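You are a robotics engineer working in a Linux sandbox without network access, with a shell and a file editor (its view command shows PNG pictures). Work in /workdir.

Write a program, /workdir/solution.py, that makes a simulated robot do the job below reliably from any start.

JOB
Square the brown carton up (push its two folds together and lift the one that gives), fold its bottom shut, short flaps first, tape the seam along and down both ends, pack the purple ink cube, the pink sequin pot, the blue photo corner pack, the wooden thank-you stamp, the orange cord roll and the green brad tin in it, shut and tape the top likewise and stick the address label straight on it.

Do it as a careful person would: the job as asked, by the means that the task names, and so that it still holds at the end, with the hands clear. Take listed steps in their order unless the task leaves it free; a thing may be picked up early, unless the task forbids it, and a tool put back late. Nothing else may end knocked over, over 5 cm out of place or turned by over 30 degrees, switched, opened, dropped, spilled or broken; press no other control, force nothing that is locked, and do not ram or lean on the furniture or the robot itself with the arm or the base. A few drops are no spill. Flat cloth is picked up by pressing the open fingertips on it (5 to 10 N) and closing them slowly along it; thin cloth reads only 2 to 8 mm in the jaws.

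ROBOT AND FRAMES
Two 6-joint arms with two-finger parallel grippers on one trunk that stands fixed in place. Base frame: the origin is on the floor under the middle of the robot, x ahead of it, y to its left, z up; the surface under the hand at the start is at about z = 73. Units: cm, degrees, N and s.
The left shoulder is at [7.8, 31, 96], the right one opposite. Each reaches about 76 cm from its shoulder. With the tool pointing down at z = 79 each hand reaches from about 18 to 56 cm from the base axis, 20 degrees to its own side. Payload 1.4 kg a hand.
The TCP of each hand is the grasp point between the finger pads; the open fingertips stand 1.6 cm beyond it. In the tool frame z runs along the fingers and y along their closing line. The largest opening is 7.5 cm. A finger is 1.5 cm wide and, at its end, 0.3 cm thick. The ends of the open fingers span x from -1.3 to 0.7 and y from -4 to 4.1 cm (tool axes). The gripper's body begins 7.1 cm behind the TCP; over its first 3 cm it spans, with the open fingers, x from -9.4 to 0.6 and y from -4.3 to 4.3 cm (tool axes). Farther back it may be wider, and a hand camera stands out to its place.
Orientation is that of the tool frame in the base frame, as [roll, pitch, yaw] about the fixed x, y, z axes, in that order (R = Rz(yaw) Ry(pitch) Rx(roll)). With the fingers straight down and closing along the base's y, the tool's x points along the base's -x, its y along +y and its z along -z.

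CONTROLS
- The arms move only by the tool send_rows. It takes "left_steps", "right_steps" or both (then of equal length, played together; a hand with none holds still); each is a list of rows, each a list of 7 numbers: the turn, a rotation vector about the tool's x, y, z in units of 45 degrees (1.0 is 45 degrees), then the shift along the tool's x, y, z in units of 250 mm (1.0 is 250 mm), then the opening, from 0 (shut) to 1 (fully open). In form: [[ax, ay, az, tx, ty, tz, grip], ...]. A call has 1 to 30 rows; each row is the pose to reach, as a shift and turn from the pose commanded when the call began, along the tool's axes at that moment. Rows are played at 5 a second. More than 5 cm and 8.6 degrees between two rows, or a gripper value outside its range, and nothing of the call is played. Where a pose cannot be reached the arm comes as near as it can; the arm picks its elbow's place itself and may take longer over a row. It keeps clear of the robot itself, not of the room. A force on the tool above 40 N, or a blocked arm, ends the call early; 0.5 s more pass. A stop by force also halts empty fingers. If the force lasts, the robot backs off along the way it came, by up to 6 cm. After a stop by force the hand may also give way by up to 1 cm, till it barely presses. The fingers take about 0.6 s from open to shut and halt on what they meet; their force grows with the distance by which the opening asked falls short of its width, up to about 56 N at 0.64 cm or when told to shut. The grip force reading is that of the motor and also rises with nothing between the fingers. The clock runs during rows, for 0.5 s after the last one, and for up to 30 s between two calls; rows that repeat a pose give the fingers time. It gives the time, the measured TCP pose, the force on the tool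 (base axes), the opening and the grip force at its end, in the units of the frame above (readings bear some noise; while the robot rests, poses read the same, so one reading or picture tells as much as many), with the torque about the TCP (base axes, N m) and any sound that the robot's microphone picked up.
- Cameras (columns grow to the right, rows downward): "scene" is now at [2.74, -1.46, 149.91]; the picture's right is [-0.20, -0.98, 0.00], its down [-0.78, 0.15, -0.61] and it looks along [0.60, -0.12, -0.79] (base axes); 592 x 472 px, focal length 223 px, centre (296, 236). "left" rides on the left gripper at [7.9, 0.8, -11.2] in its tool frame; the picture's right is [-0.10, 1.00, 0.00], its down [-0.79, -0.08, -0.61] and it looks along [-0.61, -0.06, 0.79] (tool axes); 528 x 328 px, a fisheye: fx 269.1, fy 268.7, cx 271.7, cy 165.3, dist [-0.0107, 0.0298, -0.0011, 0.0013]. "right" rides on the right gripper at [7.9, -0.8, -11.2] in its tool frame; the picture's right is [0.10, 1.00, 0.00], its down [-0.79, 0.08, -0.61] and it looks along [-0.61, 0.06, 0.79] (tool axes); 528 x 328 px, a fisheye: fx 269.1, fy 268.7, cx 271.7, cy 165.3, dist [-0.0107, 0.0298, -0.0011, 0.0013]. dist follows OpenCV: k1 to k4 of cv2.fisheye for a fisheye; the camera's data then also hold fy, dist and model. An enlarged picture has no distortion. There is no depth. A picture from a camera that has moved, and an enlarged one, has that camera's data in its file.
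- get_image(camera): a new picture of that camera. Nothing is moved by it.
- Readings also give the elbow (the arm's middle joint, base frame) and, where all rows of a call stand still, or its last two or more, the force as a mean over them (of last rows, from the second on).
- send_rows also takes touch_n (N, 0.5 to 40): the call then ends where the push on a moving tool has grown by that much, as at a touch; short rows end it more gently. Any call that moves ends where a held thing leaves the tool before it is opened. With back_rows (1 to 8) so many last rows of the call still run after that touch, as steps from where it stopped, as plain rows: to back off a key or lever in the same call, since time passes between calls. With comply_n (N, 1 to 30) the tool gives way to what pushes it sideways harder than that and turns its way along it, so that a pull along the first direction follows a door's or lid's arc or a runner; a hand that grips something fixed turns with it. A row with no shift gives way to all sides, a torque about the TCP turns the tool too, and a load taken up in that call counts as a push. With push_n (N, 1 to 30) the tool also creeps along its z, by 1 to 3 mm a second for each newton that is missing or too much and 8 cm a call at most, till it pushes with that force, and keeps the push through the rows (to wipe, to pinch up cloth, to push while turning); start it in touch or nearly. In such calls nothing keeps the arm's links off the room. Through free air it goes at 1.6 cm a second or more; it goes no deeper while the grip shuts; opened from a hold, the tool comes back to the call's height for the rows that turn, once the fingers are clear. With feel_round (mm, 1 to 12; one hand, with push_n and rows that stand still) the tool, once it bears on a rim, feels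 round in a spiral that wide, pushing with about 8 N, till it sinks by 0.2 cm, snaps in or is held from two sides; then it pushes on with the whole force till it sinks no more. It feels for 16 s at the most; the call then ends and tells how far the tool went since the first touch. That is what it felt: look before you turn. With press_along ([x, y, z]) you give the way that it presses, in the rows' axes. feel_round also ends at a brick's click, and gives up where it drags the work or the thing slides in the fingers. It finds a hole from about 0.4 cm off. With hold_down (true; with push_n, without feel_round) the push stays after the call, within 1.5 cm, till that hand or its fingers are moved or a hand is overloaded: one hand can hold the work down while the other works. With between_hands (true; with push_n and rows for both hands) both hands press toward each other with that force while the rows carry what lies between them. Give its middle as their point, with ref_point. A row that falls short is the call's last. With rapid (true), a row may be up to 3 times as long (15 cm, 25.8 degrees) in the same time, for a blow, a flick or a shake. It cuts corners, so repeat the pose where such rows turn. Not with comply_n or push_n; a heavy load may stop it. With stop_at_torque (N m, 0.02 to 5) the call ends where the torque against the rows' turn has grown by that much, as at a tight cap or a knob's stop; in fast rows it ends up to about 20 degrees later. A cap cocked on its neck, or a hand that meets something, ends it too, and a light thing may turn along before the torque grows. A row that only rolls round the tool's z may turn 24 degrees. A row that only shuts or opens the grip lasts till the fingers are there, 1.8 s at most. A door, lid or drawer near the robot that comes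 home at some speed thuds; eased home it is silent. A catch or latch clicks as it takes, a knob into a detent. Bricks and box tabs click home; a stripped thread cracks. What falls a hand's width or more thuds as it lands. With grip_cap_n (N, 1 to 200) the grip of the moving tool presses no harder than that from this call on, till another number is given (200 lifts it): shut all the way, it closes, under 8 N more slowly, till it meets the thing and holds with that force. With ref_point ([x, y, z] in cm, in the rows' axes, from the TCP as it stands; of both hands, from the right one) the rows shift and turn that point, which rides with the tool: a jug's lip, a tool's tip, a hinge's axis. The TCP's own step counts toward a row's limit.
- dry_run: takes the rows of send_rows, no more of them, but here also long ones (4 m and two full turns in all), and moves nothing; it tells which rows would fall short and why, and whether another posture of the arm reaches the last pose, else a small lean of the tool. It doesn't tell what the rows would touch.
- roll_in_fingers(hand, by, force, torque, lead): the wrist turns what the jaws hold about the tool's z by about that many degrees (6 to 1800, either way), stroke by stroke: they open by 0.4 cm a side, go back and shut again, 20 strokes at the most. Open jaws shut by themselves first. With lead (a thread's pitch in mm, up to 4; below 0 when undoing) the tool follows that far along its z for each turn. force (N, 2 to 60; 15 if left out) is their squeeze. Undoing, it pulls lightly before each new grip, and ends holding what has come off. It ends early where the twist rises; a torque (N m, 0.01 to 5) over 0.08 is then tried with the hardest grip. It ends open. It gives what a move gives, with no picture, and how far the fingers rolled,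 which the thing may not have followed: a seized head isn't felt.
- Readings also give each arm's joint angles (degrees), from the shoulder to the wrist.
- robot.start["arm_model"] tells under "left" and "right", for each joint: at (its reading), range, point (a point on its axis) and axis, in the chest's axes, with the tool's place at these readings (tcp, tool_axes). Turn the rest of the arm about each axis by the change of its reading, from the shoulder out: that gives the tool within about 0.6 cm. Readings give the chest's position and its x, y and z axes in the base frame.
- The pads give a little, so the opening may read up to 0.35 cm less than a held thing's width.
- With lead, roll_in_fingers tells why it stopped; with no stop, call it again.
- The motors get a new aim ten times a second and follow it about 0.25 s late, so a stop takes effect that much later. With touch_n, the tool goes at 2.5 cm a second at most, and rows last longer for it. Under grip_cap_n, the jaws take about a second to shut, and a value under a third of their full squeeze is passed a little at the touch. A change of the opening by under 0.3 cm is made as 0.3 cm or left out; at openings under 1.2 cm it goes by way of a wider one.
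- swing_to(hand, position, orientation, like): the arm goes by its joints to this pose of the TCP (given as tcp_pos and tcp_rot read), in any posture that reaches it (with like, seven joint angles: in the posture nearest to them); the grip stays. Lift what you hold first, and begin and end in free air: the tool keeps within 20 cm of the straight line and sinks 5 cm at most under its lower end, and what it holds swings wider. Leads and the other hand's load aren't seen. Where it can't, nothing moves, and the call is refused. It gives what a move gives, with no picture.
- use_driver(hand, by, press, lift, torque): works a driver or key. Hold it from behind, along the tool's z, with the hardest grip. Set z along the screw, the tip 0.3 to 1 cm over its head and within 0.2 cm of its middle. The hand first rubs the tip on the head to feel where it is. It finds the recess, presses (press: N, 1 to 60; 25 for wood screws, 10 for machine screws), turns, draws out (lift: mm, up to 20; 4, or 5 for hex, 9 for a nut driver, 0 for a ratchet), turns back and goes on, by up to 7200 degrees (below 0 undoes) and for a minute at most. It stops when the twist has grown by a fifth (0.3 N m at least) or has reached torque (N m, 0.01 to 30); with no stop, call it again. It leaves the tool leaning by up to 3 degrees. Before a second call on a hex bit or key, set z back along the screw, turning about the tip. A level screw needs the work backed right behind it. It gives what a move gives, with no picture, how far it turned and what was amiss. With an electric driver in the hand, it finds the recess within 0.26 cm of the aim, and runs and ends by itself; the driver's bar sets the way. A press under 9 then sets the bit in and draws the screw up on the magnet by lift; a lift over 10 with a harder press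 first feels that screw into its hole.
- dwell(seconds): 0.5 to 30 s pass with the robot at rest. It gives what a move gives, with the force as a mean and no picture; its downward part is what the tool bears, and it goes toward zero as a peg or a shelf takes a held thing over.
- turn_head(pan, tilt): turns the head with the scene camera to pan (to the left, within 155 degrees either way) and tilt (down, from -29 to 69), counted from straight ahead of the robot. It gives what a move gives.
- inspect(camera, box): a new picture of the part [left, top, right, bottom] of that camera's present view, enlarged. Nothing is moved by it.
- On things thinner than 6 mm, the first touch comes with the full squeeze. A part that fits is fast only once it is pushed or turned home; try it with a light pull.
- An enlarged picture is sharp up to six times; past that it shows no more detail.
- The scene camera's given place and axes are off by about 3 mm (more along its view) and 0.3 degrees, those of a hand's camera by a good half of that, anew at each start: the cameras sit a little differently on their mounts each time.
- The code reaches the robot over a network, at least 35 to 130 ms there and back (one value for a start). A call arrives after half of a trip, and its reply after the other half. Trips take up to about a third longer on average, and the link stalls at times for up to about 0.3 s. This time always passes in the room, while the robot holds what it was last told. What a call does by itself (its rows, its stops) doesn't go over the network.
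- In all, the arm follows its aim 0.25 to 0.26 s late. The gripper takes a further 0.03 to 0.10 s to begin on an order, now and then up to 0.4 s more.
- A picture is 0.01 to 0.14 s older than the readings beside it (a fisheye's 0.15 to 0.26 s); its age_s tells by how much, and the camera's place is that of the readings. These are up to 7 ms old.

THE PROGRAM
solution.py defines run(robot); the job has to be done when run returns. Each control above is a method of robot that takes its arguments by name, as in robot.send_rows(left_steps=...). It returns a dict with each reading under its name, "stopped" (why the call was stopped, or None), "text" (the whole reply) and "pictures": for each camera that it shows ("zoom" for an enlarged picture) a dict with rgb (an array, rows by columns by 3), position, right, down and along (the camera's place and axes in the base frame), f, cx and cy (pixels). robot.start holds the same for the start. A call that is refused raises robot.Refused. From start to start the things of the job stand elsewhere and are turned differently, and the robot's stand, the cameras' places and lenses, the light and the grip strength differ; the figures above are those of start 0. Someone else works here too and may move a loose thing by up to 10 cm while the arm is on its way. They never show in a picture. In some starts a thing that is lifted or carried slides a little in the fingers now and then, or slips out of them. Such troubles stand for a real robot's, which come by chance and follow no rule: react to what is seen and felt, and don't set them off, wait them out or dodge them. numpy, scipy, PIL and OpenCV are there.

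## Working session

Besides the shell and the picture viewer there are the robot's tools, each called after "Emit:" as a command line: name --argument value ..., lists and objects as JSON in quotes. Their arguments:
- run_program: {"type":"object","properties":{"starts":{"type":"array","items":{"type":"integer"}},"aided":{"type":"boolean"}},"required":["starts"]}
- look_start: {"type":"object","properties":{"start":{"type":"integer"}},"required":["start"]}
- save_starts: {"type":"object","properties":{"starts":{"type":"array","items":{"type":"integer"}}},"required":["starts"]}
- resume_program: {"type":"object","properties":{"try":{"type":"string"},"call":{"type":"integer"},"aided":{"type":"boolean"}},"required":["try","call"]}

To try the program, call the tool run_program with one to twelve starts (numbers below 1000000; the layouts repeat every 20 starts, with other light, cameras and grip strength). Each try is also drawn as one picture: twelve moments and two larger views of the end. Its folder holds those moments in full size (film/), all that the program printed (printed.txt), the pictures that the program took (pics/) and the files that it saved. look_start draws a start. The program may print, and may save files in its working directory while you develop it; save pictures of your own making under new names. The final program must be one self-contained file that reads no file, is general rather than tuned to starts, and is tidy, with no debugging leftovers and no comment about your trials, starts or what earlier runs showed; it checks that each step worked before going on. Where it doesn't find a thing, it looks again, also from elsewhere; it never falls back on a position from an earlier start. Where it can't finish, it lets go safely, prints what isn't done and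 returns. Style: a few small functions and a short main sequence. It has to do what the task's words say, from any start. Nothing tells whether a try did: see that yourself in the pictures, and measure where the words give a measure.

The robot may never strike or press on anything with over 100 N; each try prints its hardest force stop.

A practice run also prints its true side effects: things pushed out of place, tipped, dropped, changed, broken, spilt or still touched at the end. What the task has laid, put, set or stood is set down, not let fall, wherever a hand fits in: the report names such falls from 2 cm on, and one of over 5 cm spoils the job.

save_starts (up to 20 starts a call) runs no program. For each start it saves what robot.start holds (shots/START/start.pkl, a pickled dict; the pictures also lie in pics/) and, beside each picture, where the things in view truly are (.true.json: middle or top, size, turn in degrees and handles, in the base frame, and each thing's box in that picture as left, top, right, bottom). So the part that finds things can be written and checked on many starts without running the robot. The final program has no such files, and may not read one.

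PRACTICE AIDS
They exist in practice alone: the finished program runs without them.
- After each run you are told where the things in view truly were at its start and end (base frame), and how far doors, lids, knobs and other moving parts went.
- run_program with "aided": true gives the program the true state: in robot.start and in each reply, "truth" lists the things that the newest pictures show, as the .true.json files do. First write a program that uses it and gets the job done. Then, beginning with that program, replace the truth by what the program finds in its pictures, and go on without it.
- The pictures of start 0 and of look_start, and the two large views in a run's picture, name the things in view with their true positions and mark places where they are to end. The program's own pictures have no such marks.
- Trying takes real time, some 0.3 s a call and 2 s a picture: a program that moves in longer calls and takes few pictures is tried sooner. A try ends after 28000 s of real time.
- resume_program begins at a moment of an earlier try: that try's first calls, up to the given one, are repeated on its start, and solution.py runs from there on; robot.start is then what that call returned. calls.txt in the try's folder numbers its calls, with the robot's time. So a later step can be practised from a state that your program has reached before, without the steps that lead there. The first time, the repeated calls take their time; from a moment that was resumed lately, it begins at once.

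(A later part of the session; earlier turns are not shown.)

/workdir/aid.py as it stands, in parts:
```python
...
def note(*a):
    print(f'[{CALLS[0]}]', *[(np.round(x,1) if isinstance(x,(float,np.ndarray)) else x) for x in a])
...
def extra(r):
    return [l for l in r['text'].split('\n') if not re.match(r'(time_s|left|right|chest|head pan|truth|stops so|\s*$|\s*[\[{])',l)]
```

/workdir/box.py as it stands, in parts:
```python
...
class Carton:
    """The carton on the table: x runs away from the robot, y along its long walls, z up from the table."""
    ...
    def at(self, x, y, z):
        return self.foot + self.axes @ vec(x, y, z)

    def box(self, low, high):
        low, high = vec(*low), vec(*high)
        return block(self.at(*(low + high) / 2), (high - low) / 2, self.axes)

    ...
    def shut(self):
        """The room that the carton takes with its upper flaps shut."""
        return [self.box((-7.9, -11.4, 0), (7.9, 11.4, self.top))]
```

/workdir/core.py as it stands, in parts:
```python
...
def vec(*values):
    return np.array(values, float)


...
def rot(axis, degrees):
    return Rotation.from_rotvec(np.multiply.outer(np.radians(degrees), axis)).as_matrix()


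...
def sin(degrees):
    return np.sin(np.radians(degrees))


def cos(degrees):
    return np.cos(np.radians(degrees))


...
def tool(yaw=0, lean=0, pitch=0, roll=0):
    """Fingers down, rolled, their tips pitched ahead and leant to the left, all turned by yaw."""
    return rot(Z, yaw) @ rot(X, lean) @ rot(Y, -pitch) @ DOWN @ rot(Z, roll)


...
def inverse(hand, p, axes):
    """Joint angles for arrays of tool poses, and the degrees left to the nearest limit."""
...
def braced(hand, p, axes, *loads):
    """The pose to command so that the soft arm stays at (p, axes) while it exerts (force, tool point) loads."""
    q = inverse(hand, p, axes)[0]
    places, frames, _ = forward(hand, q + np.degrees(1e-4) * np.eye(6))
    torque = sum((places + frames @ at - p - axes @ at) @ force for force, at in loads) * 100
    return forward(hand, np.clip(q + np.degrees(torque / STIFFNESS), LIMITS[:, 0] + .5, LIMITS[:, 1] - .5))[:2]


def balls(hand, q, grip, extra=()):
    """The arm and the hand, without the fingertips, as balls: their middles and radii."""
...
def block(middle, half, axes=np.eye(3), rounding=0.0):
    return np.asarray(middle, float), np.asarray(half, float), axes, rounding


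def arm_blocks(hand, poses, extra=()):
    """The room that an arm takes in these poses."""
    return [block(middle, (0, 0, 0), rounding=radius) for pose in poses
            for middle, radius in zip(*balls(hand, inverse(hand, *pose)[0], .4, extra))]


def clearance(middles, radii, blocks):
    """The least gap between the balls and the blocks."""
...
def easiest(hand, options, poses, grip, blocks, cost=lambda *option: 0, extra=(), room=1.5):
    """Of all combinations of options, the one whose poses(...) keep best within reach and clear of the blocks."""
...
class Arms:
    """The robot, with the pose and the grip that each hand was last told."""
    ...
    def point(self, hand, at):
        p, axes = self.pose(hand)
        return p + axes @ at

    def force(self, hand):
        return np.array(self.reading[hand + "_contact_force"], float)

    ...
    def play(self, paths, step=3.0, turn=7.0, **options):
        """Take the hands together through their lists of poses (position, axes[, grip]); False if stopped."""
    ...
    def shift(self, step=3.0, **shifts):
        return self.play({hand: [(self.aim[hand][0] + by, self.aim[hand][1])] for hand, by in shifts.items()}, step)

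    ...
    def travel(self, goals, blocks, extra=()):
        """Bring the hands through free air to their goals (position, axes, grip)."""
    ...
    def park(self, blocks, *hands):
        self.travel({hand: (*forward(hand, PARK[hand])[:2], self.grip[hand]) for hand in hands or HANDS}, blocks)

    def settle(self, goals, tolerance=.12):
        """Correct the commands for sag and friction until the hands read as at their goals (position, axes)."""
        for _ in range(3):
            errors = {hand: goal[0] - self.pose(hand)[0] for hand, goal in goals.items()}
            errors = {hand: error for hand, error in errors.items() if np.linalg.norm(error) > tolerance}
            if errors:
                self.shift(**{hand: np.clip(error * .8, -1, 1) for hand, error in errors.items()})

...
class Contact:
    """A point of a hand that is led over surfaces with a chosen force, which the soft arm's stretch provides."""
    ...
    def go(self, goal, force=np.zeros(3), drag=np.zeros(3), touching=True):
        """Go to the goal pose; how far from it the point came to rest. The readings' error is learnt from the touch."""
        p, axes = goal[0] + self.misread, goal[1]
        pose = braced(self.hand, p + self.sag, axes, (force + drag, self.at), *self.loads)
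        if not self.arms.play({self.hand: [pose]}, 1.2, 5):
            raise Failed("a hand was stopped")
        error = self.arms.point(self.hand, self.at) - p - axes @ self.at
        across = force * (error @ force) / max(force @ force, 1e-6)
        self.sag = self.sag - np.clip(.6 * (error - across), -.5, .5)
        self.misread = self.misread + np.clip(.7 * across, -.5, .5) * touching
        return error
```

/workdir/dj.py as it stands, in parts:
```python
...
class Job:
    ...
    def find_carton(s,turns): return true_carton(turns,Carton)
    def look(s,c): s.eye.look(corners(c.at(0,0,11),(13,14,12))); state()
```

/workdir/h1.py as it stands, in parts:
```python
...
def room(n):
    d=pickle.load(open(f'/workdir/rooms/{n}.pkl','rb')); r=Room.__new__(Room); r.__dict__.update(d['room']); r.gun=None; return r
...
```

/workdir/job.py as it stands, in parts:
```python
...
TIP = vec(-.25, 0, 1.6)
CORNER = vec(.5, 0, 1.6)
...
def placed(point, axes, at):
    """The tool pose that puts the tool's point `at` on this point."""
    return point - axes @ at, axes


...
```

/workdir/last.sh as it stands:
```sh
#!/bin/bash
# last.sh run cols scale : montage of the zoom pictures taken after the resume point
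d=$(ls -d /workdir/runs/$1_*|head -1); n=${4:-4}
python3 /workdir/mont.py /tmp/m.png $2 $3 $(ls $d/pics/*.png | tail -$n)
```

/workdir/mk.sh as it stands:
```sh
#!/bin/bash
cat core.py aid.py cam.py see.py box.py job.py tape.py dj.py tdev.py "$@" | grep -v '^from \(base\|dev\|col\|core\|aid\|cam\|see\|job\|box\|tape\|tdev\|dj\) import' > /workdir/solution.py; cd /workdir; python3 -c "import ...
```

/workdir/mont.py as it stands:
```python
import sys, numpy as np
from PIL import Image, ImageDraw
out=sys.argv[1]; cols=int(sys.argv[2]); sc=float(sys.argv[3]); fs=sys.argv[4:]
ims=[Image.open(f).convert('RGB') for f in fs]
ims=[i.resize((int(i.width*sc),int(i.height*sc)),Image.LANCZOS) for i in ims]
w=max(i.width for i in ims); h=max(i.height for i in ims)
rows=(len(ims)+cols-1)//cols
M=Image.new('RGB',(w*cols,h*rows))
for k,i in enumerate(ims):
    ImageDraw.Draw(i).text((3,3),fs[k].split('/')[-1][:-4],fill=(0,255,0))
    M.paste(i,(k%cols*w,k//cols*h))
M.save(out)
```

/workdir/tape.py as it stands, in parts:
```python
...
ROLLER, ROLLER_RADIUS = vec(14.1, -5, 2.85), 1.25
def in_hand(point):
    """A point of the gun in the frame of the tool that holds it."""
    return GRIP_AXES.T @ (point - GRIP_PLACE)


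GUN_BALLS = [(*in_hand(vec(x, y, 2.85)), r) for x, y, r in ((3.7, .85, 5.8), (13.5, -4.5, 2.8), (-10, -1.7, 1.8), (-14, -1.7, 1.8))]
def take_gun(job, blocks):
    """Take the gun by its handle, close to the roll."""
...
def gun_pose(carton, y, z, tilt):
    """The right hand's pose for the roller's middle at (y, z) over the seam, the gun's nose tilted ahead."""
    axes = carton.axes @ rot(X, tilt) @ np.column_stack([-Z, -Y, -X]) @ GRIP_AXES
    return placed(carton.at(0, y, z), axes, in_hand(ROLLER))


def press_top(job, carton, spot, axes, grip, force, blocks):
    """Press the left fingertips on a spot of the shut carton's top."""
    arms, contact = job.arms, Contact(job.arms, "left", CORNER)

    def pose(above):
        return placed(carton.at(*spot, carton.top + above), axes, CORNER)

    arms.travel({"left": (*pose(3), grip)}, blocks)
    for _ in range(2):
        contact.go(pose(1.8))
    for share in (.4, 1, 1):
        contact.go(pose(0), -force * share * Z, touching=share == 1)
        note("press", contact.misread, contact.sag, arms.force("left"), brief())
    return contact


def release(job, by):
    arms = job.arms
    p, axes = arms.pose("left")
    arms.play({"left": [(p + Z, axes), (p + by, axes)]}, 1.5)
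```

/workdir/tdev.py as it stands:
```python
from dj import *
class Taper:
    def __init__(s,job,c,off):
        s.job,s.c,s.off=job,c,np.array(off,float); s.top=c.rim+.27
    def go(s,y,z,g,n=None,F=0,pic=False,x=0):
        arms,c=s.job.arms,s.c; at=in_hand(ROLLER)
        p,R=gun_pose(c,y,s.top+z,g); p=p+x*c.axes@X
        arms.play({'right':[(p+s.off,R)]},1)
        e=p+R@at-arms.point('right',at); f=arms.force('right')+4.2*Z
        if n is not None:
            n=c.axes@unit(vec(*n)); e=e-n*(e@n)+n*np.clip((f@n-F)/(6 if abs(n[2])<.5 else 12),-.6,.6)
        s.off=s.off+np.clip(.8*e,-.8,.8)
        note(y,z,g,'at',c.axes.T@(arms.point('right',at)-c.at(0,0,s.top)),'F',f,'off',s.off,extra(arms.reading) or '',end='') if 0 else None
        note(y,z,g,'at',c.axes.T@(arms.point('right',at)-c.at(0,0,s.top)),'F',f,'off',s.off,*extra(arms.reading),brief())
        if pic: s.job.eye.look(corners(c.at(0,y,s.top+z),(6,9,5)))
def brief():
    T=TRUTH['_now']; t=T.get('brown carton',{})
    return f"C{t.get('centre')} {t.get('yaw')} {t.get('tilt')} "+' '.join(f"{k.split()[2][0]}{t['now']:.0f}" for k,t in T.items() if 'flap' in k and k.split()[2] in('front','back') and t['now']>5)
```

Emit:
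resume_program --try "053_start1" --call 101 --aided true

```text
start 1: the program ran to its end; ended at 255 s after 44 calls; force stops 0; side effects: swap carton back bottom is still touched; swap carton front bottom is still touched; swap gun is still touched; picture: runs/064_start1/film.png
truly, at the start (base frame, cm): brown carton middle [41.7, -12.7, 73.2], turned -106.0 degrees; purple ink cube middle [35.2, 30.9, 74.6], turned -102.0 degrees; brown carton inside top [37.4, -11.5, 80.8], turned -106.0 degrees; pink sequin pot middle [34.1, 23.4, 74.8], turned -97.0 degrees; blue photo corner pack middle [33.0, 15.9, 74.7], turned -101.0 degrees; wooden thank-you stamp middle [42.7, 29.8, 74.7], turned -96.0 degrees; orange cord roll middle [41.6, 22.3, 74.9], turned -100.0 degrees; green brad tin middle [40.5, 14.8, 74.5], turned -95.0 degrees; address label middle [55.6, 11.2, 80.5], turned -80.0 degrees; brown carton left bottom flap middle [34.5, -7.0, 73.8], turned to 0.0 degrees (shut 90.0, open 0.0); brown carton front bottom flap middle [33.2, -10.2, 73.2], turned to 0.0 degrees (shut 90.0, open 0.0); brown carton left wall middle [42.7, -9.3, 73.8], turned to 2.0 degrees (shut 90.0, open 0.0); brown carton back bottom flap middle [29.0, -24.6, 74.1], turned to 0.0 degrees (shut 90.0, open 0.0); supplies tray middle [37.9, 22.8, 73.5], turned -98.0 degrees; brown carton back wall middle [37.5, -27.1, 74.1], turned to 178.0 degrees (shut 90.0, open 0.0); brown carton left top flap middle [50.8, -11.7, 73.8], turned to 0.0 degrees (shut 90.0, open 0.0)
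truly, at the end (base frame, cm): brown carton middle [28.1, -17.2, 85.6], turned -93.0 degrees; purple ink cube middle [35.2, 30.9, 74.6], turned -102.0 degrees; brown carton inside top [35.7, -17.7, 90.1], turned -93.0 degrees; pink sequin pot middle [34.1, 23.4, 74.8], turned -97.0 degrees; blue photo corner pack middle [33.0, 15.9, 74.7], turned -101.0 degrees; wooden thank-you stamp middle [42.7, 29.8, 74.7], turned -96.0 degrees; orange cord roll middle [41.6, 22.3, 74.9], turned -100.0 degrees; green brad tin middle [40.5, 14.8, 74.5], turned -95.0 degrees; address label middle [55.6, 11.2, 80.5], turned -80.0 degrees; brown carton left bottom flap middle [36.1, -10.4, 89.6], turned to 101.2 degrees (shut 90.0, open 0.0); brown carton front bottom flap middle [31.9, -17.4, 90.6], turned to 90.9 degrees (shut 90.0, open 0.0); brown carton back bottom flap middle [39.6, -18.1, 90.9], turned to 86.3 degrees (shut 90.0, open 0.0); brown carton left wall middle [36.4, -6.6, 85.6], turned to 89.0 degrees (shut 90.0, open 0.0); teal tape gun middle [35.2, -37.3, 102.7], turned 48.0 degrees; brown carton back wall middle [43.4, -18.3, 85.6], turned to 91.0 degrees (shut 90.0, open 0.0); brown carton right bottom flap middle [35.3, -25.2, 89.8], turned to 97.2 degrees (shut 90.0, open 0.0)
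truly, parts that move: brown carton left bottom flap turns from 90 (shut) to 0 (open) degrees: 0 at the start, 0 to 148.7 on the way, 101.2 at the end; brown carton front bottom flap turns from 90 (shut) to 0 (open) degrees: 0 at the start, 0 to 90.9 on the way, 90.9 at the end; brown carton left wall turns from 90 (shut) to 0 (open) degrees: 2 at the start, 2 to 135 on the way, 89 at the end; brown carton back bottom flap turns from 90 (shut) to 0 (open) degrees: 0 at the start, -19.3 to 90.5 on the way, 86.3 at the end; brown carton back wall turns from 90 (shut) to 0 (open) degrees: 178 at the start, 45 to 178 on the way, 91 at the end; brown carton left top flap turns from 90 (shut) to 0 (open) degrees: 0 at the start, 0 to 0 on the way, -0 at the end; window handle turns from 0 (shut) to 90 (open) degrees: 0 at the start, 0 to 0 on the way, 0 at the end; brown carton back top flap turns from 90 (shut) to 0 (open) degrees: 0 at the start, 0 to 5.3 on the way, 1 at the end
   [ 0.21,  0.98,  0.01],
       [-0.93,  0.21, -0.3 ]]))
[127] -12.6 -7 e [-0.   0.5  0.1] mis [0.  0.3 0. ] sag [ 0.   0.  -0.2] F [ 1.1 -3.2  0.3] C[28.0, -17.2, 85.6] -93.0 90 f91 b86
[128] -12.6 -7 e [-0.   0.3  0. ] mis [0.  0.6 0. ] sag [ 0.   0.  -0.2] F [-0.5 -3.7  1.5] C[28.0, -17.2, 85.6] -93.0 90 f91 b86
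[129] -12.6 -7 e [-0.1  0.5 -0.1] mis [0.  0.9 0. ] sag [ 0.1  0.  -0.1] F [-0.1 -7.5  2.8] C[28.0, -17.2, 85.6] -93.0 90 f91 b86
[130] -12.6 -6.5 e [-0.2  0.3 -0.3] mis [0.1 1.1 0. ] sag [0.2 0.  0. ] F [-0.4 -7.4 -2.3] C[28.0, -17.2, 85.6] -93.0 90 f91 b86
[131] -12.6 -6.0 e [-0.1  0.1 -0.1] mis [0.1 1.2 0. ] sag [0.3 0.  0.1] F [-0.9 -6.1 -1.7] C[28.0, -17.2, 85.6] -93.0 90 f91 b86
[132] -12.6 -5.5 e [-0.1  0.1 -0.1] mis [0.1 1.2 0. ] sag [0.3 0.  0.1] F [-0.4 -7.2 -2. ] C[28.0, -17.2, 85.6] -93.0 90 f91 b86
[133] -12.6 -5.0 e [-0.1  0.  -0. ] mis [0.1 1.2 0. ] sag [0.4 0.  0.2] F [-1.6 -7.8 -1.4] C[28.0, -17.2, 85.6] -93.0 90 f91 b86
[134] -12.6 -4.5 e [-0.1  0.   0. ] mis [0.1 1.2 0. ] sag [0.4 0.  0.2] F [-2.5 -6.2 -2.4] C[28.0, -17.2, 85.6] -93.0 90 f91 b86
[135] -12.6 -4.0 e [ 0.   0.  -0.1] mis [0.1 1.2 0. ] sag [0.4 0.  0.2] F [ 0.3 -6.9  0.6] C[28.0, -17.2, 85.6] -93.0 90 f91 b86
[136] -12.6 -3.5 e [ 0.1 -0.   0.1] mis [0.1 1.2 0. ] sag [0.3 0.  0.1] F [-1.9 -6.3 -1.9] C[28.0, -17.2, 85.6] -93.0 90 f91 b86
[137] -12.6 -3.0 e [ 0.1 -0.  -0.1] mis [0.1 1.2 0. ] sag [0.3 0.  0.2] F [ 0.3 -5.9 -3.2] C[28.0, -17.2, 85.6] -93.0 90 f91 b86
[138] -12.6 -2.5 e [0.1 0.1 0. ] mis [0.1 1.3 0. ] sag [0.2 0.  0.2] F [-0.7 -6.7 -1.8] C[28.0, -17.2, 85.6] -93.0 90 f91 b86
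[139] -12.6 -2.0 e [ 0.1  0.  -0. ] mis [0.1 1.3 0. ] sag [0.2 0.  0.2] F [-0.5 -6.8 -2.1] C[28.0, -17.2, 85.6] -93.0 90 f91 b86
[140] -12.6 -1.5 e [-0.1  0.  -0. ] mis [0.1 1.3 0. ] sag [0.2 0.  0.2] F [ 0.1 -5.5 -2. ] C[28.0, -17.2, 85.6] -93.0 90 f91 b86
[141] -12.6 -1.0 e [-0.1  0.1 -0.1] mis [0.1 1.3 0. ] sag [0.3 0.  0.2] F [-0.9 -5.5 -2. ] C[28.0, -17.2, 85.6] -93.0 90 f91 b86
[142] -12.6 -0.5 e [0.  0.1 0. ] mis [0.1 1.3 0. ] sag [0.3 0.  0.2] F [-0.7 -7.8 -1.3] C[28.0, -17.2, 85.6] -93.0 90 f91 b86
[143] -12.6 0.0 e [-0.  0. -0.] mis [0.1 1.3 0. ] sag [0.3 0.  0.2] F [-0.5 -4.7 -1.9] C[28.1, -17.2, 85.6] -93.0 90 f91 b86
[144] -12.6 0.5 e [-0.   0.1 -0.1] mis [0.1 1.3 0. ] sag [0.3 0.  0.3] F [-2.4 -6.8 -1.7] C[28.1, -17.2, 85.6] -93.0 90 f91 b86
[145] -12.6 1.0 e [-0.   0.1 -0. ] mis [0.1 1.3 0. ] sag [0.3 0.  0.3] F [-0.8 -5.5 -1.8] C[28.1, -17.2, 85.6] -93.0 90 f91 b86
```

```bash
cd /workdir && head -16 runs/064_start1/printed.txt | cut -c1-260; ./last.sh 064 2 1 3
```

```text
[101] [ 35.5 -17.6  73. ] -3.0
[102] C[27.9, -17.2, 85.6] -93.0 90 b90 f80
[106] press [0. 0. 0.] [ 0.1 -0.1 -0.1] [-1.8  4.7 19.7] C[27.9, -17.2, 85.6] -93.0 90 b90 f90
[107] press [ 0.   0.  -0.4] [ 0.3 -0.3 -0.1] [-0.6  1.6 24.8] C[27.9, -17.2, 85.6] -93.0 90 b90 f90
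[108] press [ 0.   0.  -0.7] [ 0.5 -0.6 -0.1] [-2.1  6.2 30.4] C[27.9, -17.2, 85.6] -93.0 90 b90 f91
[109]  C[27.9, -17.2, 85.6] yaw-93 tilt90 lbf=100 rbf=95 bbf=90 fbf=91 w 88.6
[110] C[27.9, -17.2, 85.6] -93.0 90 f91 b87
[112] easiest right (20,) margin 5.0 gap 19.4
[118] gun 2.2
[123] [ 0.  -0.1  0.1] [-0.   0.1 -0.1]
[124] [0.  0.1 0.1] [-0.   0.  -0.2]
[125] [-0. -0. -0.] [-0.   0.  -0.1]
{'name': 'teal tape gun', 'centre': [34.8, -40.4, 94.6], 'size': [30.7, 12.5, 5.8], 'yaw': 53.0, 'tilt': 96, 'foot_top_z': [78.2, 111.1], 'handles': [[33.8, -40.2, 104.1]]} (array([ 34.52, -39.88, 102.08]), array([[-0.3 ,  0.05,  0.95],
       [ 0.21,  0.98,  0.01],
       [-0.93,  0.21, -0.3 ]]))
[127] -12.6 -7 e [-0.   0.5  0.1] mis [0.  0.3 0. ] sag [ 0.   0.  -0.2] F [ 1.1 -3.2  0.3] C[28.0, -17.2, 85.6] -93.0 90 f91 b86
```

View /tmp/m.png

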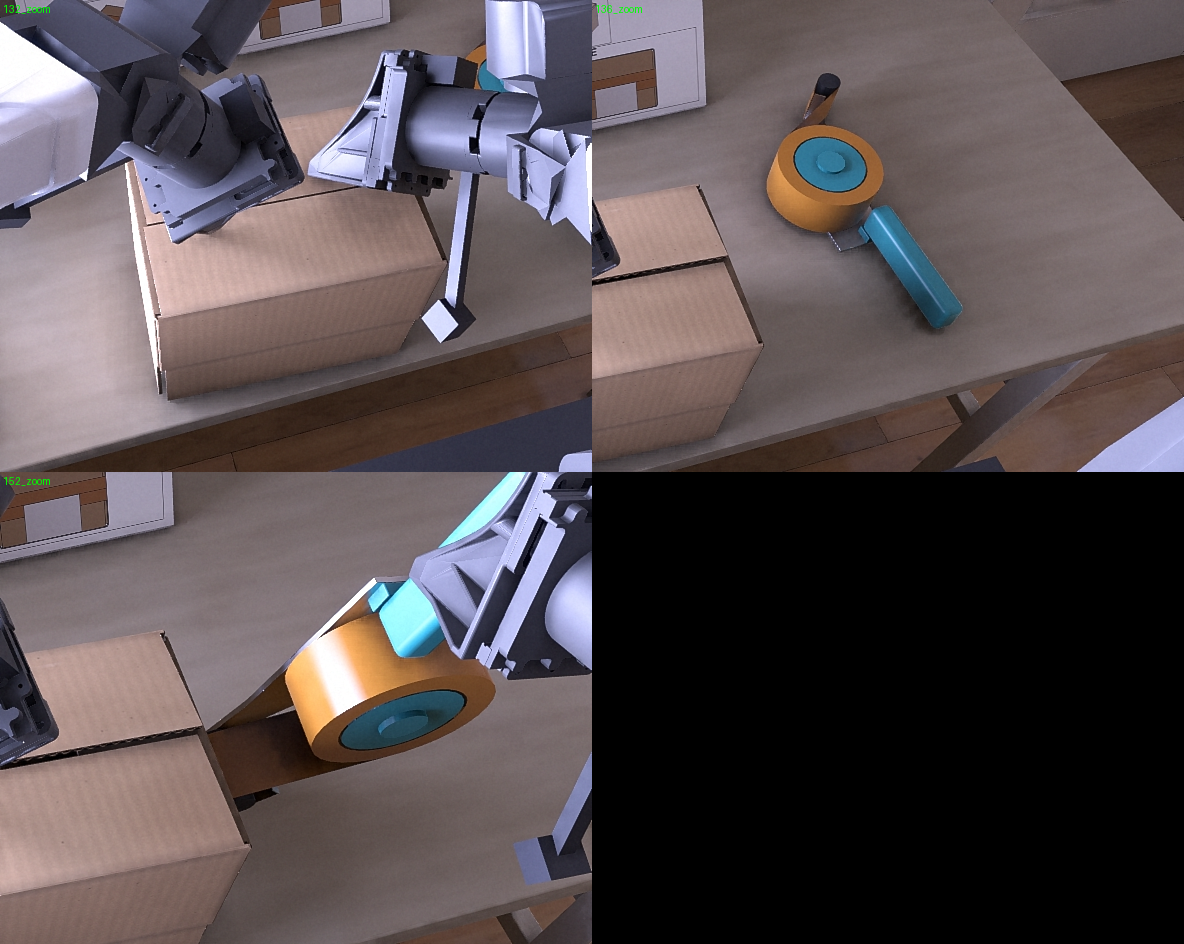

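```bash
cd /workdir && python3 - <<'E'
s=open('tape.py').read()
a=s.index('def press_top'); b=s.index('def release')
s=s[:a]+'''def press_top(job, carton, spot, axes, grip, force, blocks):
    """Press the left fingertips on a spot of the shut carton's top."""
    arms = job.arms
    p, _ = placed(carton.at(*spot, carton.top), axes, CORNER)
    arms.travel({"left": (p + 3 * Z, axes, grip)}, blocks)
    arms.settle({"left": (p + 1.5 * Z, axes)})
    p, push = arms.aim["left"][0] - 1.5 * Z, 0
    for _ in range(8):
        arms.play({"left": [braced("left", p, axes, (-push * Z, CORNER))]}, 1)
        note("press", push, arms.aim["left"][0] - p, arms.point("left", CORNER) - carton.at(*spot, carton.top), arms.force("left"), brief())
        if abs(arms.force("left")[2] - force) < 2:
            return
        push += np.clip(.7 * (force - arms.force("left")[2]), -5, 6)


'''+s[b:]
open('tape.py','w').write(s)
E
cat > t1.py <<'E'
from tdev import *
def run(robot):
    job=Job(robot,'064_start1',102); arms=job.arms
    c=job.find_carton(1); note(c.foot,c.yaw)
    press_top(job,c,(0,5.5),tool(c.yaw,-38,0,90),.35,15,job.room.blocks()+c.shut()+arm_blocks('right',[arms.pose('right')]))
    arms.shift(right=c.axes@vec(0,-3,6)); note(brief(),arms.force('left'))
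    blocks=c.shut()+arm_blocks('left',[arms.pose('left')])
    arms.park(job.room.blocks()+blocks,'right')
    take_gun(job,blocks)
    arms.travel({'right':(*gun_pose(c,-16,c.top-7,12),0)},blocks+job.room.blocks(),GUN_BALLS)
    roller=Contact(arms,'right',in_hand(ROLLER),(4.2*Z,in_hand(vec(2,.3,2.85))))
    for _ in range(2): roller.go(gun_pose(c,-15,c.top-7,12))
    def go(y,z,g,F,**k):
        e=roller.go(gun_pose(c,y,c.top+z,g),c.axes@vec(*F),**k)
        note(y,z,'e',e,'mis',roller.misread,'F',arms.force('right')+4.2*Z,*extra(arms.reading),brief()[-8:])
    for F in (2,4,7): go(-12.62,-7,12,(0,F,0))
    for z in np.arange(-6.5,2.1,.5): go(-12.62,z,12,(0,7,0),touching=z<-2)
E
./mk.sh t1.py
```

```text
(no output)
```

Emit:
resume_program --try "064_start1" --call 102 --aided true

```text
start 1: the program ran to its end; ended at 254 s after 40 calls; force stops 0; side effects: swap carton back bottom is still touched; swap carton front bottom is still touched; swap gun is still touched; picture: runs/065_start1/film.png
truly, at the start (base frame, cm): brown carton middle [41.7, -12.7, 73.2], turned -106.0 degrees; purple ink cube middle [35.2, 30.9, 74.6], turned -102.0 degrees; brown carton inside top [37.4, -11.5, 80.8], turned -106.0 degrees; pink sequin pot middle [34.1, 23.4, 74.8], turned -97.0 degrees; blue photo corner pack middle [33.0, 15.9, 74.7], turned -101.0 degrees; wooden thank-you stamp middle [42.7, 29.8, 74.7], turned -96.0 degrees; orange cord roll middle [41.6, 22.3, 74.9], turned -100.0 degrees; green brad tin middle [40.5, 14.8, 74.5], turned -95.0 degrees; address label middle [55.6, 11.2, 80.5], turned -80.0 degrees; brown carton left bottom flap middle [34.5, -7.0, 73.8], turned to 0.0 degrees (shut 90.0, open 0.0); brown carton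 front bottom flap middle [33.2, -10.2, 73.2], turned to 0.0 degrees (shut 90.0, open 0.0); brown carton left wall middle [42.7, -9.3, 73.8], turned to 2.0 degrees (shut 90.0, open 0.0); brown carton back bottom flap middle [29.0, -24.6, 74.1], turned to 0.0 degrees (shut 90.0, open 0.0); supplies tray middle [37.9, 22.8, 73.5], turned -98.0 degrees; brown carton back wall middle [37.5, -27.1, 74.1], turned to 178.0 degrees (shut 90.0, open 0.0); brown carton left top flap middle [50.8, -11.7, 73.8], turned to 0.0 degrees (shut 90.0, open 0.0)
truly, at the end (base frame, cm): brown carton middle [28.0, -17.2, 85.6], turned -93.0 degrees; brown carton inside top [35.7, -17.6, 90.1], turned -93.0 degrees; pink sequin pot middle [34.1, 23.4, 74.8], turned -97.0 degrees; blue photo corner pack middle [33.0, 15.9, 74.7], turned -101.0 degrees; wooden thank-you stamp middle [42.7, 29.8, 74.7], turned -96.0 degrees; orange cord roll middle [41.6, 22.3, 74.9], turned -100.0 degrees; green brad tin middle [40.5, 14.8, 74.5], turned -95.0 degrees; address label middle [55.6, 11.2, 80.5], turned -80.0 degrees; brown carton left bottom flap middle [36.0, -10.4, 90.3], turned to 90.2 degrees (shut 90.0, open 0.0); brown carton front bottom flap middle [31.8, -17.4, 90.7], turned to 90.2 degrees (shut 90.0, open 0.0); brown carton back bottom flap middle [39.5, -18.2, 90.7], turned to 90.3 degrees (shut 90.0, open 0.0); brown carton left wall middle [36.3, -6.6, 85.6], turned to 88.5 degrees (shut 90.0, open 0.0); teal tape gun middle [33.9, -32.7, 103.6], turned 99.0 degrees; brown carton back wall middle [43.3, -18.4, 85.6], turned to 91.5 degrees (shut 90.0, open 0.0); brown carton right bottom flap middle [35.4, -25.1, 90.3], turned to 90.1 degrees (shut 90.0, open 0.0); brown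 carton left top flap middle [36.3, -6.6, 77.1], turned to -0.0 degrees (shut 90.0, open 0.0)
truly, parts that move: brown carton left bottom flap turns from 90 (shut) to 0 (open) degrees: 0 at the start, 0 to 90.2 on the way, 90.2 at the end; brown carton front bottom flap turns from 90 (shut) to 0 (open) degrees: 0 at the start, 0 to 90.3 on the way, 90.2 at the end; brown carton left wall turns from 90 (shut) to 0 (open) degrees: 2 at the start, 2 to 88.6 on the way, 88.5 at the end; brown carton back bottom flap turns from 90 (shut) to 0 (open) degrees: 0 at the start, 0 to 90.3 on the way, 90.3 at the end; brown carton back wall turns from 90 (shut) to 0 (open) degrees: 178 at the start, 91.4 to 178 on the way, 91.5 at the end; brown carton left top flap turns from 90 (shut) to 0 (open) degrees: 0 at the start, 0 to 0 on the way, -0 at the end; brown carton right bottom flap turns from 90 (shut) to 0 (open) degrees: 90.1 at the start, 90.1 to 90.1 on the way, 90.1 at the end; brown carton right wall turns from 90 (shut) to 0 (open) degrees: 88.6 at the start, 88.6 to 88.6 on the way, 88.6 at the end
[102] [ 35.5 -17.6  73. ] -3.0
[107] press 0 [0. 0. 0.] [ 0.  -0.   0.5] [-1.4  4.4  8.7] C[27.9, -17.2, 85.6] -93.0 90 b90 f90
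[108] press 4.4 [-0.4  0.8 -0.9] [0.  0.  0.3] [-2.1  5.  12.9] C[27.9, -17.2, 85.6] -93.0 90 b90 f90
[109] press 5.9 [-0.5  1.1 -1.2] [0.  0.  0.2] [-1.9  3.8 15. ] C[27.9, -17.2, 85.6] -93.0 90 b90 f90
[110] C[27.9, -17.2, 85.6] -93.0 90 f90 b90 [-1.6  4.8 14.2]
[112] easiest right (20,) margin 5.0 gap 19.4
[115] gun 2.2
[122] -12.6 -7 e [0.1 0.6 0.2] mis [0.  0.4 0. ] F [-1.5 -1.9 -1.1]  f90 b90
[123] -12.6 -7 e [0.1 0.4 0. ] mis [0.  0.7 0. ] F [-1.1 -3.3  1.5]  f90 b90
[124] -12.6 -7 e [ 0.   0.5 -0.1] mis [0.1 1.1 0. ] F [ 0.5 -5.7  0. ]  f90 b90
[125] -12.6 -6.5 e [-0.1  0.2 -0.2] mis [0.1 1.2 0. ] F [-0.7 -5.9  0.4]  f90 b90
[126] -12.6 -6.0 e [-0.1  0.1 -0.1] mis [0.1 1.3 0. ] F [-1.5 -7.1 -2.2]  f90 b90
[127] -12.6 -5.5 e [-0.   0.1 -0. ] mis [0.1 1.3 0. ] F [ 0.8 -6.4 -2.3]  f90 b90
[128] -12.6 -5.0 e [-0.1  0.   0. ] mis [0.1 1.3 0. ] F [-1.7 -7.  -1.4]  f90 b90
[129] -12.6 -4.5 e [-0.  0. -0.] mis [0.1 1.3 0. ] F [-1.  -6.4 -1.1]  f90 b90
[130] -12.6 -4.0 e [-0.  0.  0.] mis [0.1 1.3 0. ] F [-1.3 -7.2 -2.4]  f90 b90
[131] -12.6 -3.5 e [-0.1  0.1  0.1] mis [0.1 1.4 0. ] F [-1.6 -6.4 -0.8] heard: rip  f90 b90
[132] -12.6 -3.0 e [-0.  -0.  -0.1] mis [0.1 1.4 0. ] F [-1.8 -7.1 -2.2]  f90 b90
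[133] -12.6 -2.5 e [ 0.1  0.  -0. ] mis [0.1 1.4 0. ] F [-1.4 -6.7 -1.8] heard: rip  f90 b90
[134] -12.6 -2.0 e [ 0.1 -0.  -0. ] mis [0.1 1.4 0. ] F [-1.3 -6.8 -2.7]  f90 b90
[135] -12.6 -1.5 e [ 0.1 -0.   0. ] mis [0.1 1.4 0. ] F [ 0.5 -4.7 -0.6]  f90 b90
[136] -12.6 -1.0 e [ 0.1  0.  -0. ] mis [0.1 1.4 0. ] F [ 0.1 -7.2 -1.6]  f90 b90
[137] -12.6 -0.5 e [ 0.1  0.  -0. ] mis [0.1 1.4 0. ] F [-0.7 -5.7 -2.3] heard: rip  f90 b90
[138] -12.6 0.0 e [-0.1  0.   0. ] mis [0.1 1.4 0. ] F [-0.4 -5.1 -1.7]  f90 b90
[139] -12.6 0.5 e [-0.   0.  -0.1] mis [0.1 1.4 0. ] F [-1.  -6.3 -1.4]  f90 b90
[140] -12.6 1.0 e [0.3 0.2 0.4] mis [0.1 1.4 0. ] F [-2.1 -7.3  1.8] heard: rip  f90 b90
[141] -12.6 1.5 e [-1.7  5.7  1.2] mis [0.1 1.4 0. ] F [ 0.   0.3 -0.2]  f90 b90
[142] -12.6 2.0 e [-1.6  6.5  0.7] mis [0.1 1.4 0. ] F [-1.1  0.4 -0.4]  f90 b90
```

```bash
cd /workdir
python3 - <<'E'
s=open('core.py').read()
s=s.replace('''        self.sag = self.sag - np.clip(.6 * (error - across), -.5, .5)
        self.misread = self.misread + np.clip(.7 * across, -.5, .5) * touching
''','''        if np.linalg.norm(across) < 1.5:
            self.sag = self.sag - np.clip(.6 * (error - across), -.5, .5)
            self.misread = self.misread + np.clip(.7 * across, -.5, .5) * touching
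''')
open('core.py','w').write(s)
E
cat >> tape.py <<'E'


def slanting(azimuth, elevation, roll):
    """A tool that points at this azimuth and down by this elevation, its camera under it before the roll."""
    return tool(azimuth, 0, 90 - elevation, roll)


def steady(job, carton):
    """Hold the carton down by its near edge, under the way that the right arm takes to the left end."""
    way = [gun_pose(carton, y, carton.top + z, tilt) for y, z, tilt in ((0, 1.25, 0), (9, 1.25, -38), (12.6, -1, -45), (12.6, -5, -45))]
    blocks = job.room.blocks() + carton.shut() + [carton.box((-3, -11, 0), (3, 14, 40))]

    def poses(y, *angles):
        return [placed(carton.at(-5.3, y, carton.top + .2), slanting(*angles), TIP)]

    options = (0, 4, 7), range(-60, 11, 10), (14, 20, 26, 32), range(30, 136, 15)
    y, *angles = easiest("left", options, poses, 0, [(*b[:3], -2) for b in blocks] + arm_blocks("right", way),
                         lambda y, azimuth, elevation, roll: -elevation / 5, room=4)
    press_top(job, carton, (-5.3, y), slanting(*angles), 0, 15, blocks + arm_blocks("right", [job.arms.pose("right")]))
E
python3 - <<'E'
import sys; sys.path.insert(0,'/workdir')
from aid import *
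from tape import *
az,el,ro=-30,20,75
z=vec(cos(az)*cos(el),sin(az)*cos(el),-sin(el)); x=vec(-cos(az)*sin(el),-sin(az)*sin(el),-cos(el))
print(np.column_stack([x,np.cross(z,x),z])@rot(Z,ro)-slanting(az,el,ro))
E
cat > t1.py <<'E'
from tdev import *
def run(robot):
    job=Job(robot,'065_start1',141); arms=job.arms
    c=Carton(35.65,-17.6,-3,1)
    roller=Contact(arms,'right',in_hand(ROLLER),(4.2*Z,in_hand(vec(2,.3,2.85))))
    roller.misread=vec(0,.8,0); roller.sag=vec(.3,0,.2)
    def go(y,z,g,F=(0,0,0),drag=(0,0,0),**k):
        e=roller.go(gun_pose(c,y,c.top+z,g),c.axes@vec(*F),c.axes@vec(*drag),**k)
        note(y,z,'e',e,'mis',roller.misread,'F',arms.force('right')+4.2*Z,*extra(arms.reading),brief()[:26])
        return e
    go(-10.2,3.2,12); go(-10.2,3.2,12)
    for F in (3,8): go(-10.2,1.25,12,(0,0,-F))
    for y in np.arange(-9,-1,1.2): go(y,1.25,12,(0,0,-8),(0,1.2,0))
    release(job,c.axes@vec(0,5,4)); note(brief())
    steady(job,c)
    job.look(c)
    for y in np.arange(-.6,14,1.2):
        if go(y,1.25,np.interp(y,(-2,10),(12,-45)),(0,0,-8),(0,1.2,0),touching=y<9.5)[2]<-.9: break
E
./mk.sh t1.py
```

```text
[[ 0.  0.  0.]
 [ 0.  0. -0.]
 [-0.  0. -0.]]
```

Emit:
resume_program --try "065_start1" --call 141 --aided true

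```text
start 1: the program crashed; ended at 271 s after 14 calls; force stops 0; side effects: swap gun is still touched; picture: runs/066_start1/film.png
truly, at the start (base frame, cm): brown carton middle [41.7, -12.7, 73.2], turned -106.0 degrees; purple ink cube middle [35.2, 30.9, 74.6], turned -102.0 degrees; brown carton inside top [37.4, -11.5, 80.8], turned -106.0 degrees; pink sequin pot middle [34.1, 23.4, 74.8], turned -97.0 degrees; blue photo corner pack middle [33.0, 15.9, 74.7], turned -101.0 degrees; wooden thank-you stamp middle [42.7, 29.8, 74.7], turned -96.0 degrees; orange cord roll middle [41.6, 22.3, 74.9], turned -100.0 degrees; green brad tin middle [40.5, 14.8, 74.5], turned -95.0 degrees; address label middle [55.6, 11.2, 80.5], turned -80.0 degrees; brown carton left bottom flap middle [34.5, -7.0, 73.8], turned to 0.0 degrees (shut 90.0, open 0.0); brown carton front bottom flap middle [33.2, -10.2, 73.2], turned to 0.0 degrees (shut 90.0, open 0.0); brown carton left wall middle [42.7, -9.3, 73.8], turned to 2.0 degrees (shut 90.0, open 0.0); brown carton back bottom flap middle [29.0, -24.6, 74.1], turned to 0.0 degrees (shut 90.0, open 0.0); supplies tray middle [37.9, 22.8, 73.5], turned -98.0 degrees; brown carton back wall middle [37.5, -27.1, 74.1], turned to 178.0 degrees (shut 90.0, open 0.0); brown carton left top flap middle [50.8, -11.7, 73.8], turned to 0.0 degrees (shut 90.0, open 0.0)
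truly, at the end (base frame, cm): brown carton middle [27.9, -17.2, 85.6], turned -93.0 degrees; purple ink cube middle [35.2, 30.9, 74.6], turned -102.0 degrees; brown carton inside top [35.6, -17.6, 90.1], turned -93.0 degrees; pink sequin pot middle [34.1, 23.4, 74.8], turned -97.0 degrees; blue photo corner pack middle [33.0, 15.9, 74.7], turned -101.0 degrees; wooden thank-you stamp middle [42.7, 29.8, 74.7], turned -96.0 degrees; orange cord roll middle [41.6, 22.3, 74.9], turned -100.0 degrees; green brad tin middle [40.5, 14.8, 74.5], turned -95.0 degrees; address label middle [55.6, 11.2, 80.5], turned -80.0 degrees; teal tape gun middle [34.9, -26.7, 104.9], turned 85.0 degrees; brown carton back bottom flap middle [39.4, -18.2, 90.7], turned to 90.3 degrees (shut 90.0, open 0.0); brown carton front bottom flap middle [31.7, -17.4, 90.7], turned to 90.3 degrees (shut 90.0, open 0.0); brown carton left bottom flap middle [35.9, -10.4, 90.3], turned to 90.2 degrees (shut 90.0, open 0.0); brown carton back wall middle [43.2, -18.4, 85.6], turned to 91.5 degrees (shut 90.0, open 0.0); brown carton left wall middle [36.2, -6.6, 85.6], turned to 88.5 degrees (shut 90.0, open 0.0); brown carton front top flap middle [28.0, -17.2, 76.8], turned to 0.3 degrees (shut 90.0, open 0.0)
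truly, parts that move: brown carton left bottom flap turns from 90 (shut) to 0 (open) degrees: 0 at the start, 0 to 90.2 on the way, 90.2 at the end; brown carton front bottom flap turns from 90 (shut) to 0 (open) degrees: 0 at the start, 0 to 90.3 on the way, 90.3 at the end; brown carton left wall turns from 90 (shut) to 0 (open) degrees: 2 at the start, 2 to 88.6 on the way, 88.5 at the end; brown carton back bottom flap turns from 90 (shut) to 0 (open) degrees: 0 at the start, 0 to 90.3 on the way, 90.3 at the end; brown carton back wall turns from 90 (shut) to 0 (open) degrees: 178 at the start, 91.5 to 178 on the way, 91.5 at the end; brown carton left top flap turns from 90 (shut) to 0 (open) degrees: 0 at the start, 0 to 0 on the way, -0 at the end; brown carton right bottom flap turns from 90 (shut) to 0 (open) degrees: 90.1 at the start, 90.1 to 90.2 on the way, 90.2 at the end; brown carton right wall turns from 90 (shut) to 0 (open) degrees: 88.6 at the start, 88.5 to 88.6 on the way, 88.5 at the end
[142] -10.2 3.2 e [0.5 0.3 0.4] mis [0.  0.8 0. ] F [-0.6 -0.2 -1.6] C[28.0, -17.2, 85.6] -93.0
[143] -10.2 3.2 e [ 0.2 -0.   0.2] mis [0.  0.8 0. ] F [0.8 0.3 1.2] C[28.0, -17.2, 85.6] -93.0
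[144] -10.2 1.2 e [ 0.9 -0.2  0.9] mis [0.  0.8 0.5] F [-1.1 -0.1  7.9] C[28.0, -17.2, 85.6] -93.0
[145] -10.2 1.2 e [ 0.1 -0.3  0.4] mis [0.  0.8 0.7] F [ 1.3 -0.2  8.5] C[28.0, -17.2, 85.6] -93.0
[146] -9.0 1.2 e [-0.5  0.1  0. ] mis [0.  0.8 0.8] F [ 0.2 -1.2 10. ] heard: rip C[28.0, -17.2, 85.6] -93.0
[147] -7.8 1.2 e [-0.5  0.3 -0.2] mis [0.  0.8 0.6] F [ 0.4 -2.  10.6] heard: rip C[28.0, -17.2, 85.6] -93.0
[148] -6.6 1.2 e [-0.2  0.2 -0.1] mis [0.  0.8 0.6] F [-0.5 -1.1 10. ] C[28.0, -17.2, 85.6] -93.0
[149] -5.4 1.2 e [ 0.   0.1 -0.1] mis [0.  0.8 0.5] F [-0.3 -1.8  9.7] heard: rip C[28.0, -17.2, 85.6] -93.0
[150] -4.2 1.2 e [ 0.2  0.2 -0.1] mis [0.  0.8 0.5] F [-1.1 -1.5  9.7] C[28.0, -17.2, 85.6] -93.0
[151] -3.0 1.2 e [-0.  -0.1  0. ] mis [0.  0.8 0.5] F [ 0.6 -1.8  8.7] C[28.0, -17.2, 85.6] -93.0
[152] -1.8 1.2 e [-0.1 -0.1 -0.1] mis [0.  0.8 0.4] F [-0.2 -2.4  8.2] heard: rip C[28.0, -17.2, 85.6] -93.0
[153] C[28.0, -17.2, 85.6] -93.0 90 f90 b90
[153] easiest left (4, 10, 14, 105) margin 12.0 gap 2.7
[153] TIGHT way left -2.6 0
[154] STOPPED ["left hand out of reach, approached as far as the arm can: row 13 (row 13: the arm would meet the robot's body; short by 2.8 cm and 1.0 degrees)"]
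Traceback (most recent call last):
  File "solution.py", line 964, in run
    steady(job,c)
    ~~~~~~^^^^^^^
  File "solution.py", line 913, in steady
    press_top(job, carton, (-5.3, y), slanting(*angles), 0, 15, blocks + arm_blocks("right", [job.arms.pose("right")]))
    ~~~~~~~~~^^^^^^^^^^^^^^^^^^^^^^^^^^^^^^^^^^^^^^^^^^^^^^^^^^^^^^^^^^^^^^^^^^^^^^^^^^^^^^^^^^^^^^^^^^^^^^^^^^^^^^^^^^
  File "solution.py", line 880, in press_top
    arms.travel({"left": (p + 3 * Z, axes, grip)}, blocks)
    ~~~~~~~~~~~^^^^^^^^^^^^^^^^^^^^^^^^^^^^^^^^^^^^^^^^^^^
  File "solution.py", line 260, in travel
    raise Failed("an arm met something on its way")
<run_path>.Failed: an arm met something on its way
```

```bash
cd /workdir && cat > t1.py <<'E'
from tdev import *
def run(robot):
    arms=Arms(robot); arms.park([block((50,0,63),(100,100,20))])
    rnd=np.random.default_rng(1); out=[]
    def rows(hand,poses):
        p0,R0=arms.aim[hand]
        return [[*(Rotation.from_matrix(R0.T@R).as_rotvec(degrees=True)/45).tolist(),*(R0.T@(p-p0)/25).tolist(),0.] for p,R in poses]
    plat=[block((0,0,84),(16.5,45,5))]; pole=[block((0,0,120),(0,0,40))]
    while len(out)<150:
        R=slanting(rnd.uniform(-70,30),rnd.uniform(10,45),rnd.uniform(0,140)); p=rnd.uniform((22,-28,82),(38,5,97))
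        q,m=inverse('left',p,R)
        if m<8: continue
        B,r=balls('left',q,0); a,b=clearance(B,r,plat),clearance(B,r,pole)
        if min(a,b-5)>6 or a<-2: continue
        t=robot.dry_run(left_steps=rows('left',[(p+vec(8,8,14),R),(p+vec(8,0,6),R),(p,R)]))['text']
        out.append((p,R,t))
        if len(out)<4: print(a,b,t)
    pickle.dump(out,open('probe.pkl','wb'))
E
./mk.sh t1.py
```

```text
(no output)
```

Emit:
run_program --starts '[1]'

```text
start 1: the program ran to its end; ended at 13 s after 151 calls; force stops 0; side effects: none; picture: runs/067_start1/film.png
truly, at the start (base frame, cm): brown carton middle [41.7, -12.7, 73.2], turned -106.0 degrees; purple ink cube middle [35.2, 30.9, 74.6], turned -102.0 degrees; brown carton inside top [37.4, -11.5, 80.8], turned -106.0 degrees; pink sequin pot middle [34.1, 23.4, 74.8], turned -97.0 degrees; blue photo corner pack middle [33.0, 15.9, 74.7], turned -101.0 degrees; wooden thank-you stamp middle [42.7, 29.8, 74.7], turned -96.0 degrees; orange cord roll middle [41.6, 22.3, 74.9], turned -100.0 degrees; green brad tin middle [40.5, 14.8, 74.5], turned -95.0 degrees; address label middle [55.6, 11.2, 80.5], turned -80.0 degrees; brown carton left bottom flap middle [34.5, -7.0, 73.8], turned to 0.0 degrees (shut 90.0, open 0.0); brown carton front bottom flap middle [33.2, -10.2, 73.2], turned to 0.0 degrees (shut 90.0, open 0.0); brown carton left wall middle [42.7, -9.3, 73.8], turned to 2.0 degrees (shut 90.0, open 0.0); brown carton back bottom flap middle [29.0, -24.6, 74.1], turned to 0.0 degrees (shut 90.0, open 0.0); supplies tray middle [37.9, 22.8, 73.5], turned -98.0 degrees; brown carton back wall middle [37.5, -27.1, 74.1], turned to 178.0 degrees (shut 90.0,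 open 0.0); brown carton left top flap middle [50.8, -11.7, 73.8], turned to 0.0 degrees (shut 90.0, open 0.0)
truly, at the end (base frame, cm): brown carton middle [41.7, -12.7, 73.2], turned -106.0 degrees; purple ink cube middle [35.2, 30.9, 74.6], turned -102.0 degrees; brown carton inside top [37.4, -11.5, 80.8], turned -106.0 degrees; pink sequin pot middle [34.1, 23.4, 74.8], turned -97.0 degrees; blue photo corner pack middle [33.0, 15.9, 74.7], turned -101.0 degrees; wooden thank-you stamp middle [42.7, 29.8, 74.7], turned -96.0 degrees; orange cord roll middle [41.6, 22.3, 74.9], turned -100.0 degrees; green brad tin middle [40.5, 14.8, 74.5], turned -95.0 degrees; address label middle [55.6, 11.2, 80.5], turned -80.0 degrees; window handle middle [39.4, 52.9, 110.7], turned to 0.0 degrees (shut 0.0, open 90.0); supplies tray middle [37.9, 22.8, 73.5], turned -98.0 degrees; brown carton right bottom flap middle [28.4, -28.1, 73.4], turned to -0.0 degrees (shut 90.0, open 0.0); brown carton back bottom flap middle [29.0, -24.6, 74.1], turned to 0.0 degrees (shut 90.0, open 0.0); brown carton right wall middle [36.6, -30.5, 73.4], turned to 2.0 degrees (shut 90.0, open 0.0); brown carton back wall middle [37.5, -27.1, 74.1], turned to 178.0 degrees (shut 90.0, open 0.0); teal tape gun middle [46.5, -50.6, 75.9], turned 3.0 degrees
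truly, parts that move: brown carton left bottom flap turns from 90 (shut) to 0 (open) degrees: 0 at the start, 0 to 0 on the way, 0 at the end; brown carton front bottom flap turns from 90 (shut) to 0 (open) degrees: 0 at the start, 0 to 0 on the way, 0 at the end; brown carton left wall turns from 90 (shut) to 0 (open) degrees: 2 at the start, 2 to 2 on the way, 2 at the end; brown carton back bottom flap turns from 90 (shut) to 0 (open) degrees: 0 at the start, 0 to 0 on the way, 0 at the end; brown carton back wall turns from 90 (shut) to 0 (open) degrees: 178 at the start, 178 to 178 on the way, 178 at the end; brown carton left top flap turns from 90 (shut) to 0 (open) degrees: 0 at the start, 0 to 0 on the way, 0 at the end; window handle turns from 0 (shut) to 90 (open) degrees: 0 at the start, 0 to 0 on the way, 0 at the end; brown carton right bottom flap turns from 90 (shut) to 0 (open) degrees: -0 at the start, -0 to -0 on the way, -0 at the end
0.02688896915220762 3.8187115836324175 every row is in reach
3.925988795029708 8.045466035036924 every row is in reach
3.8232506159936834 7.684962588962684 every row is in reach
```

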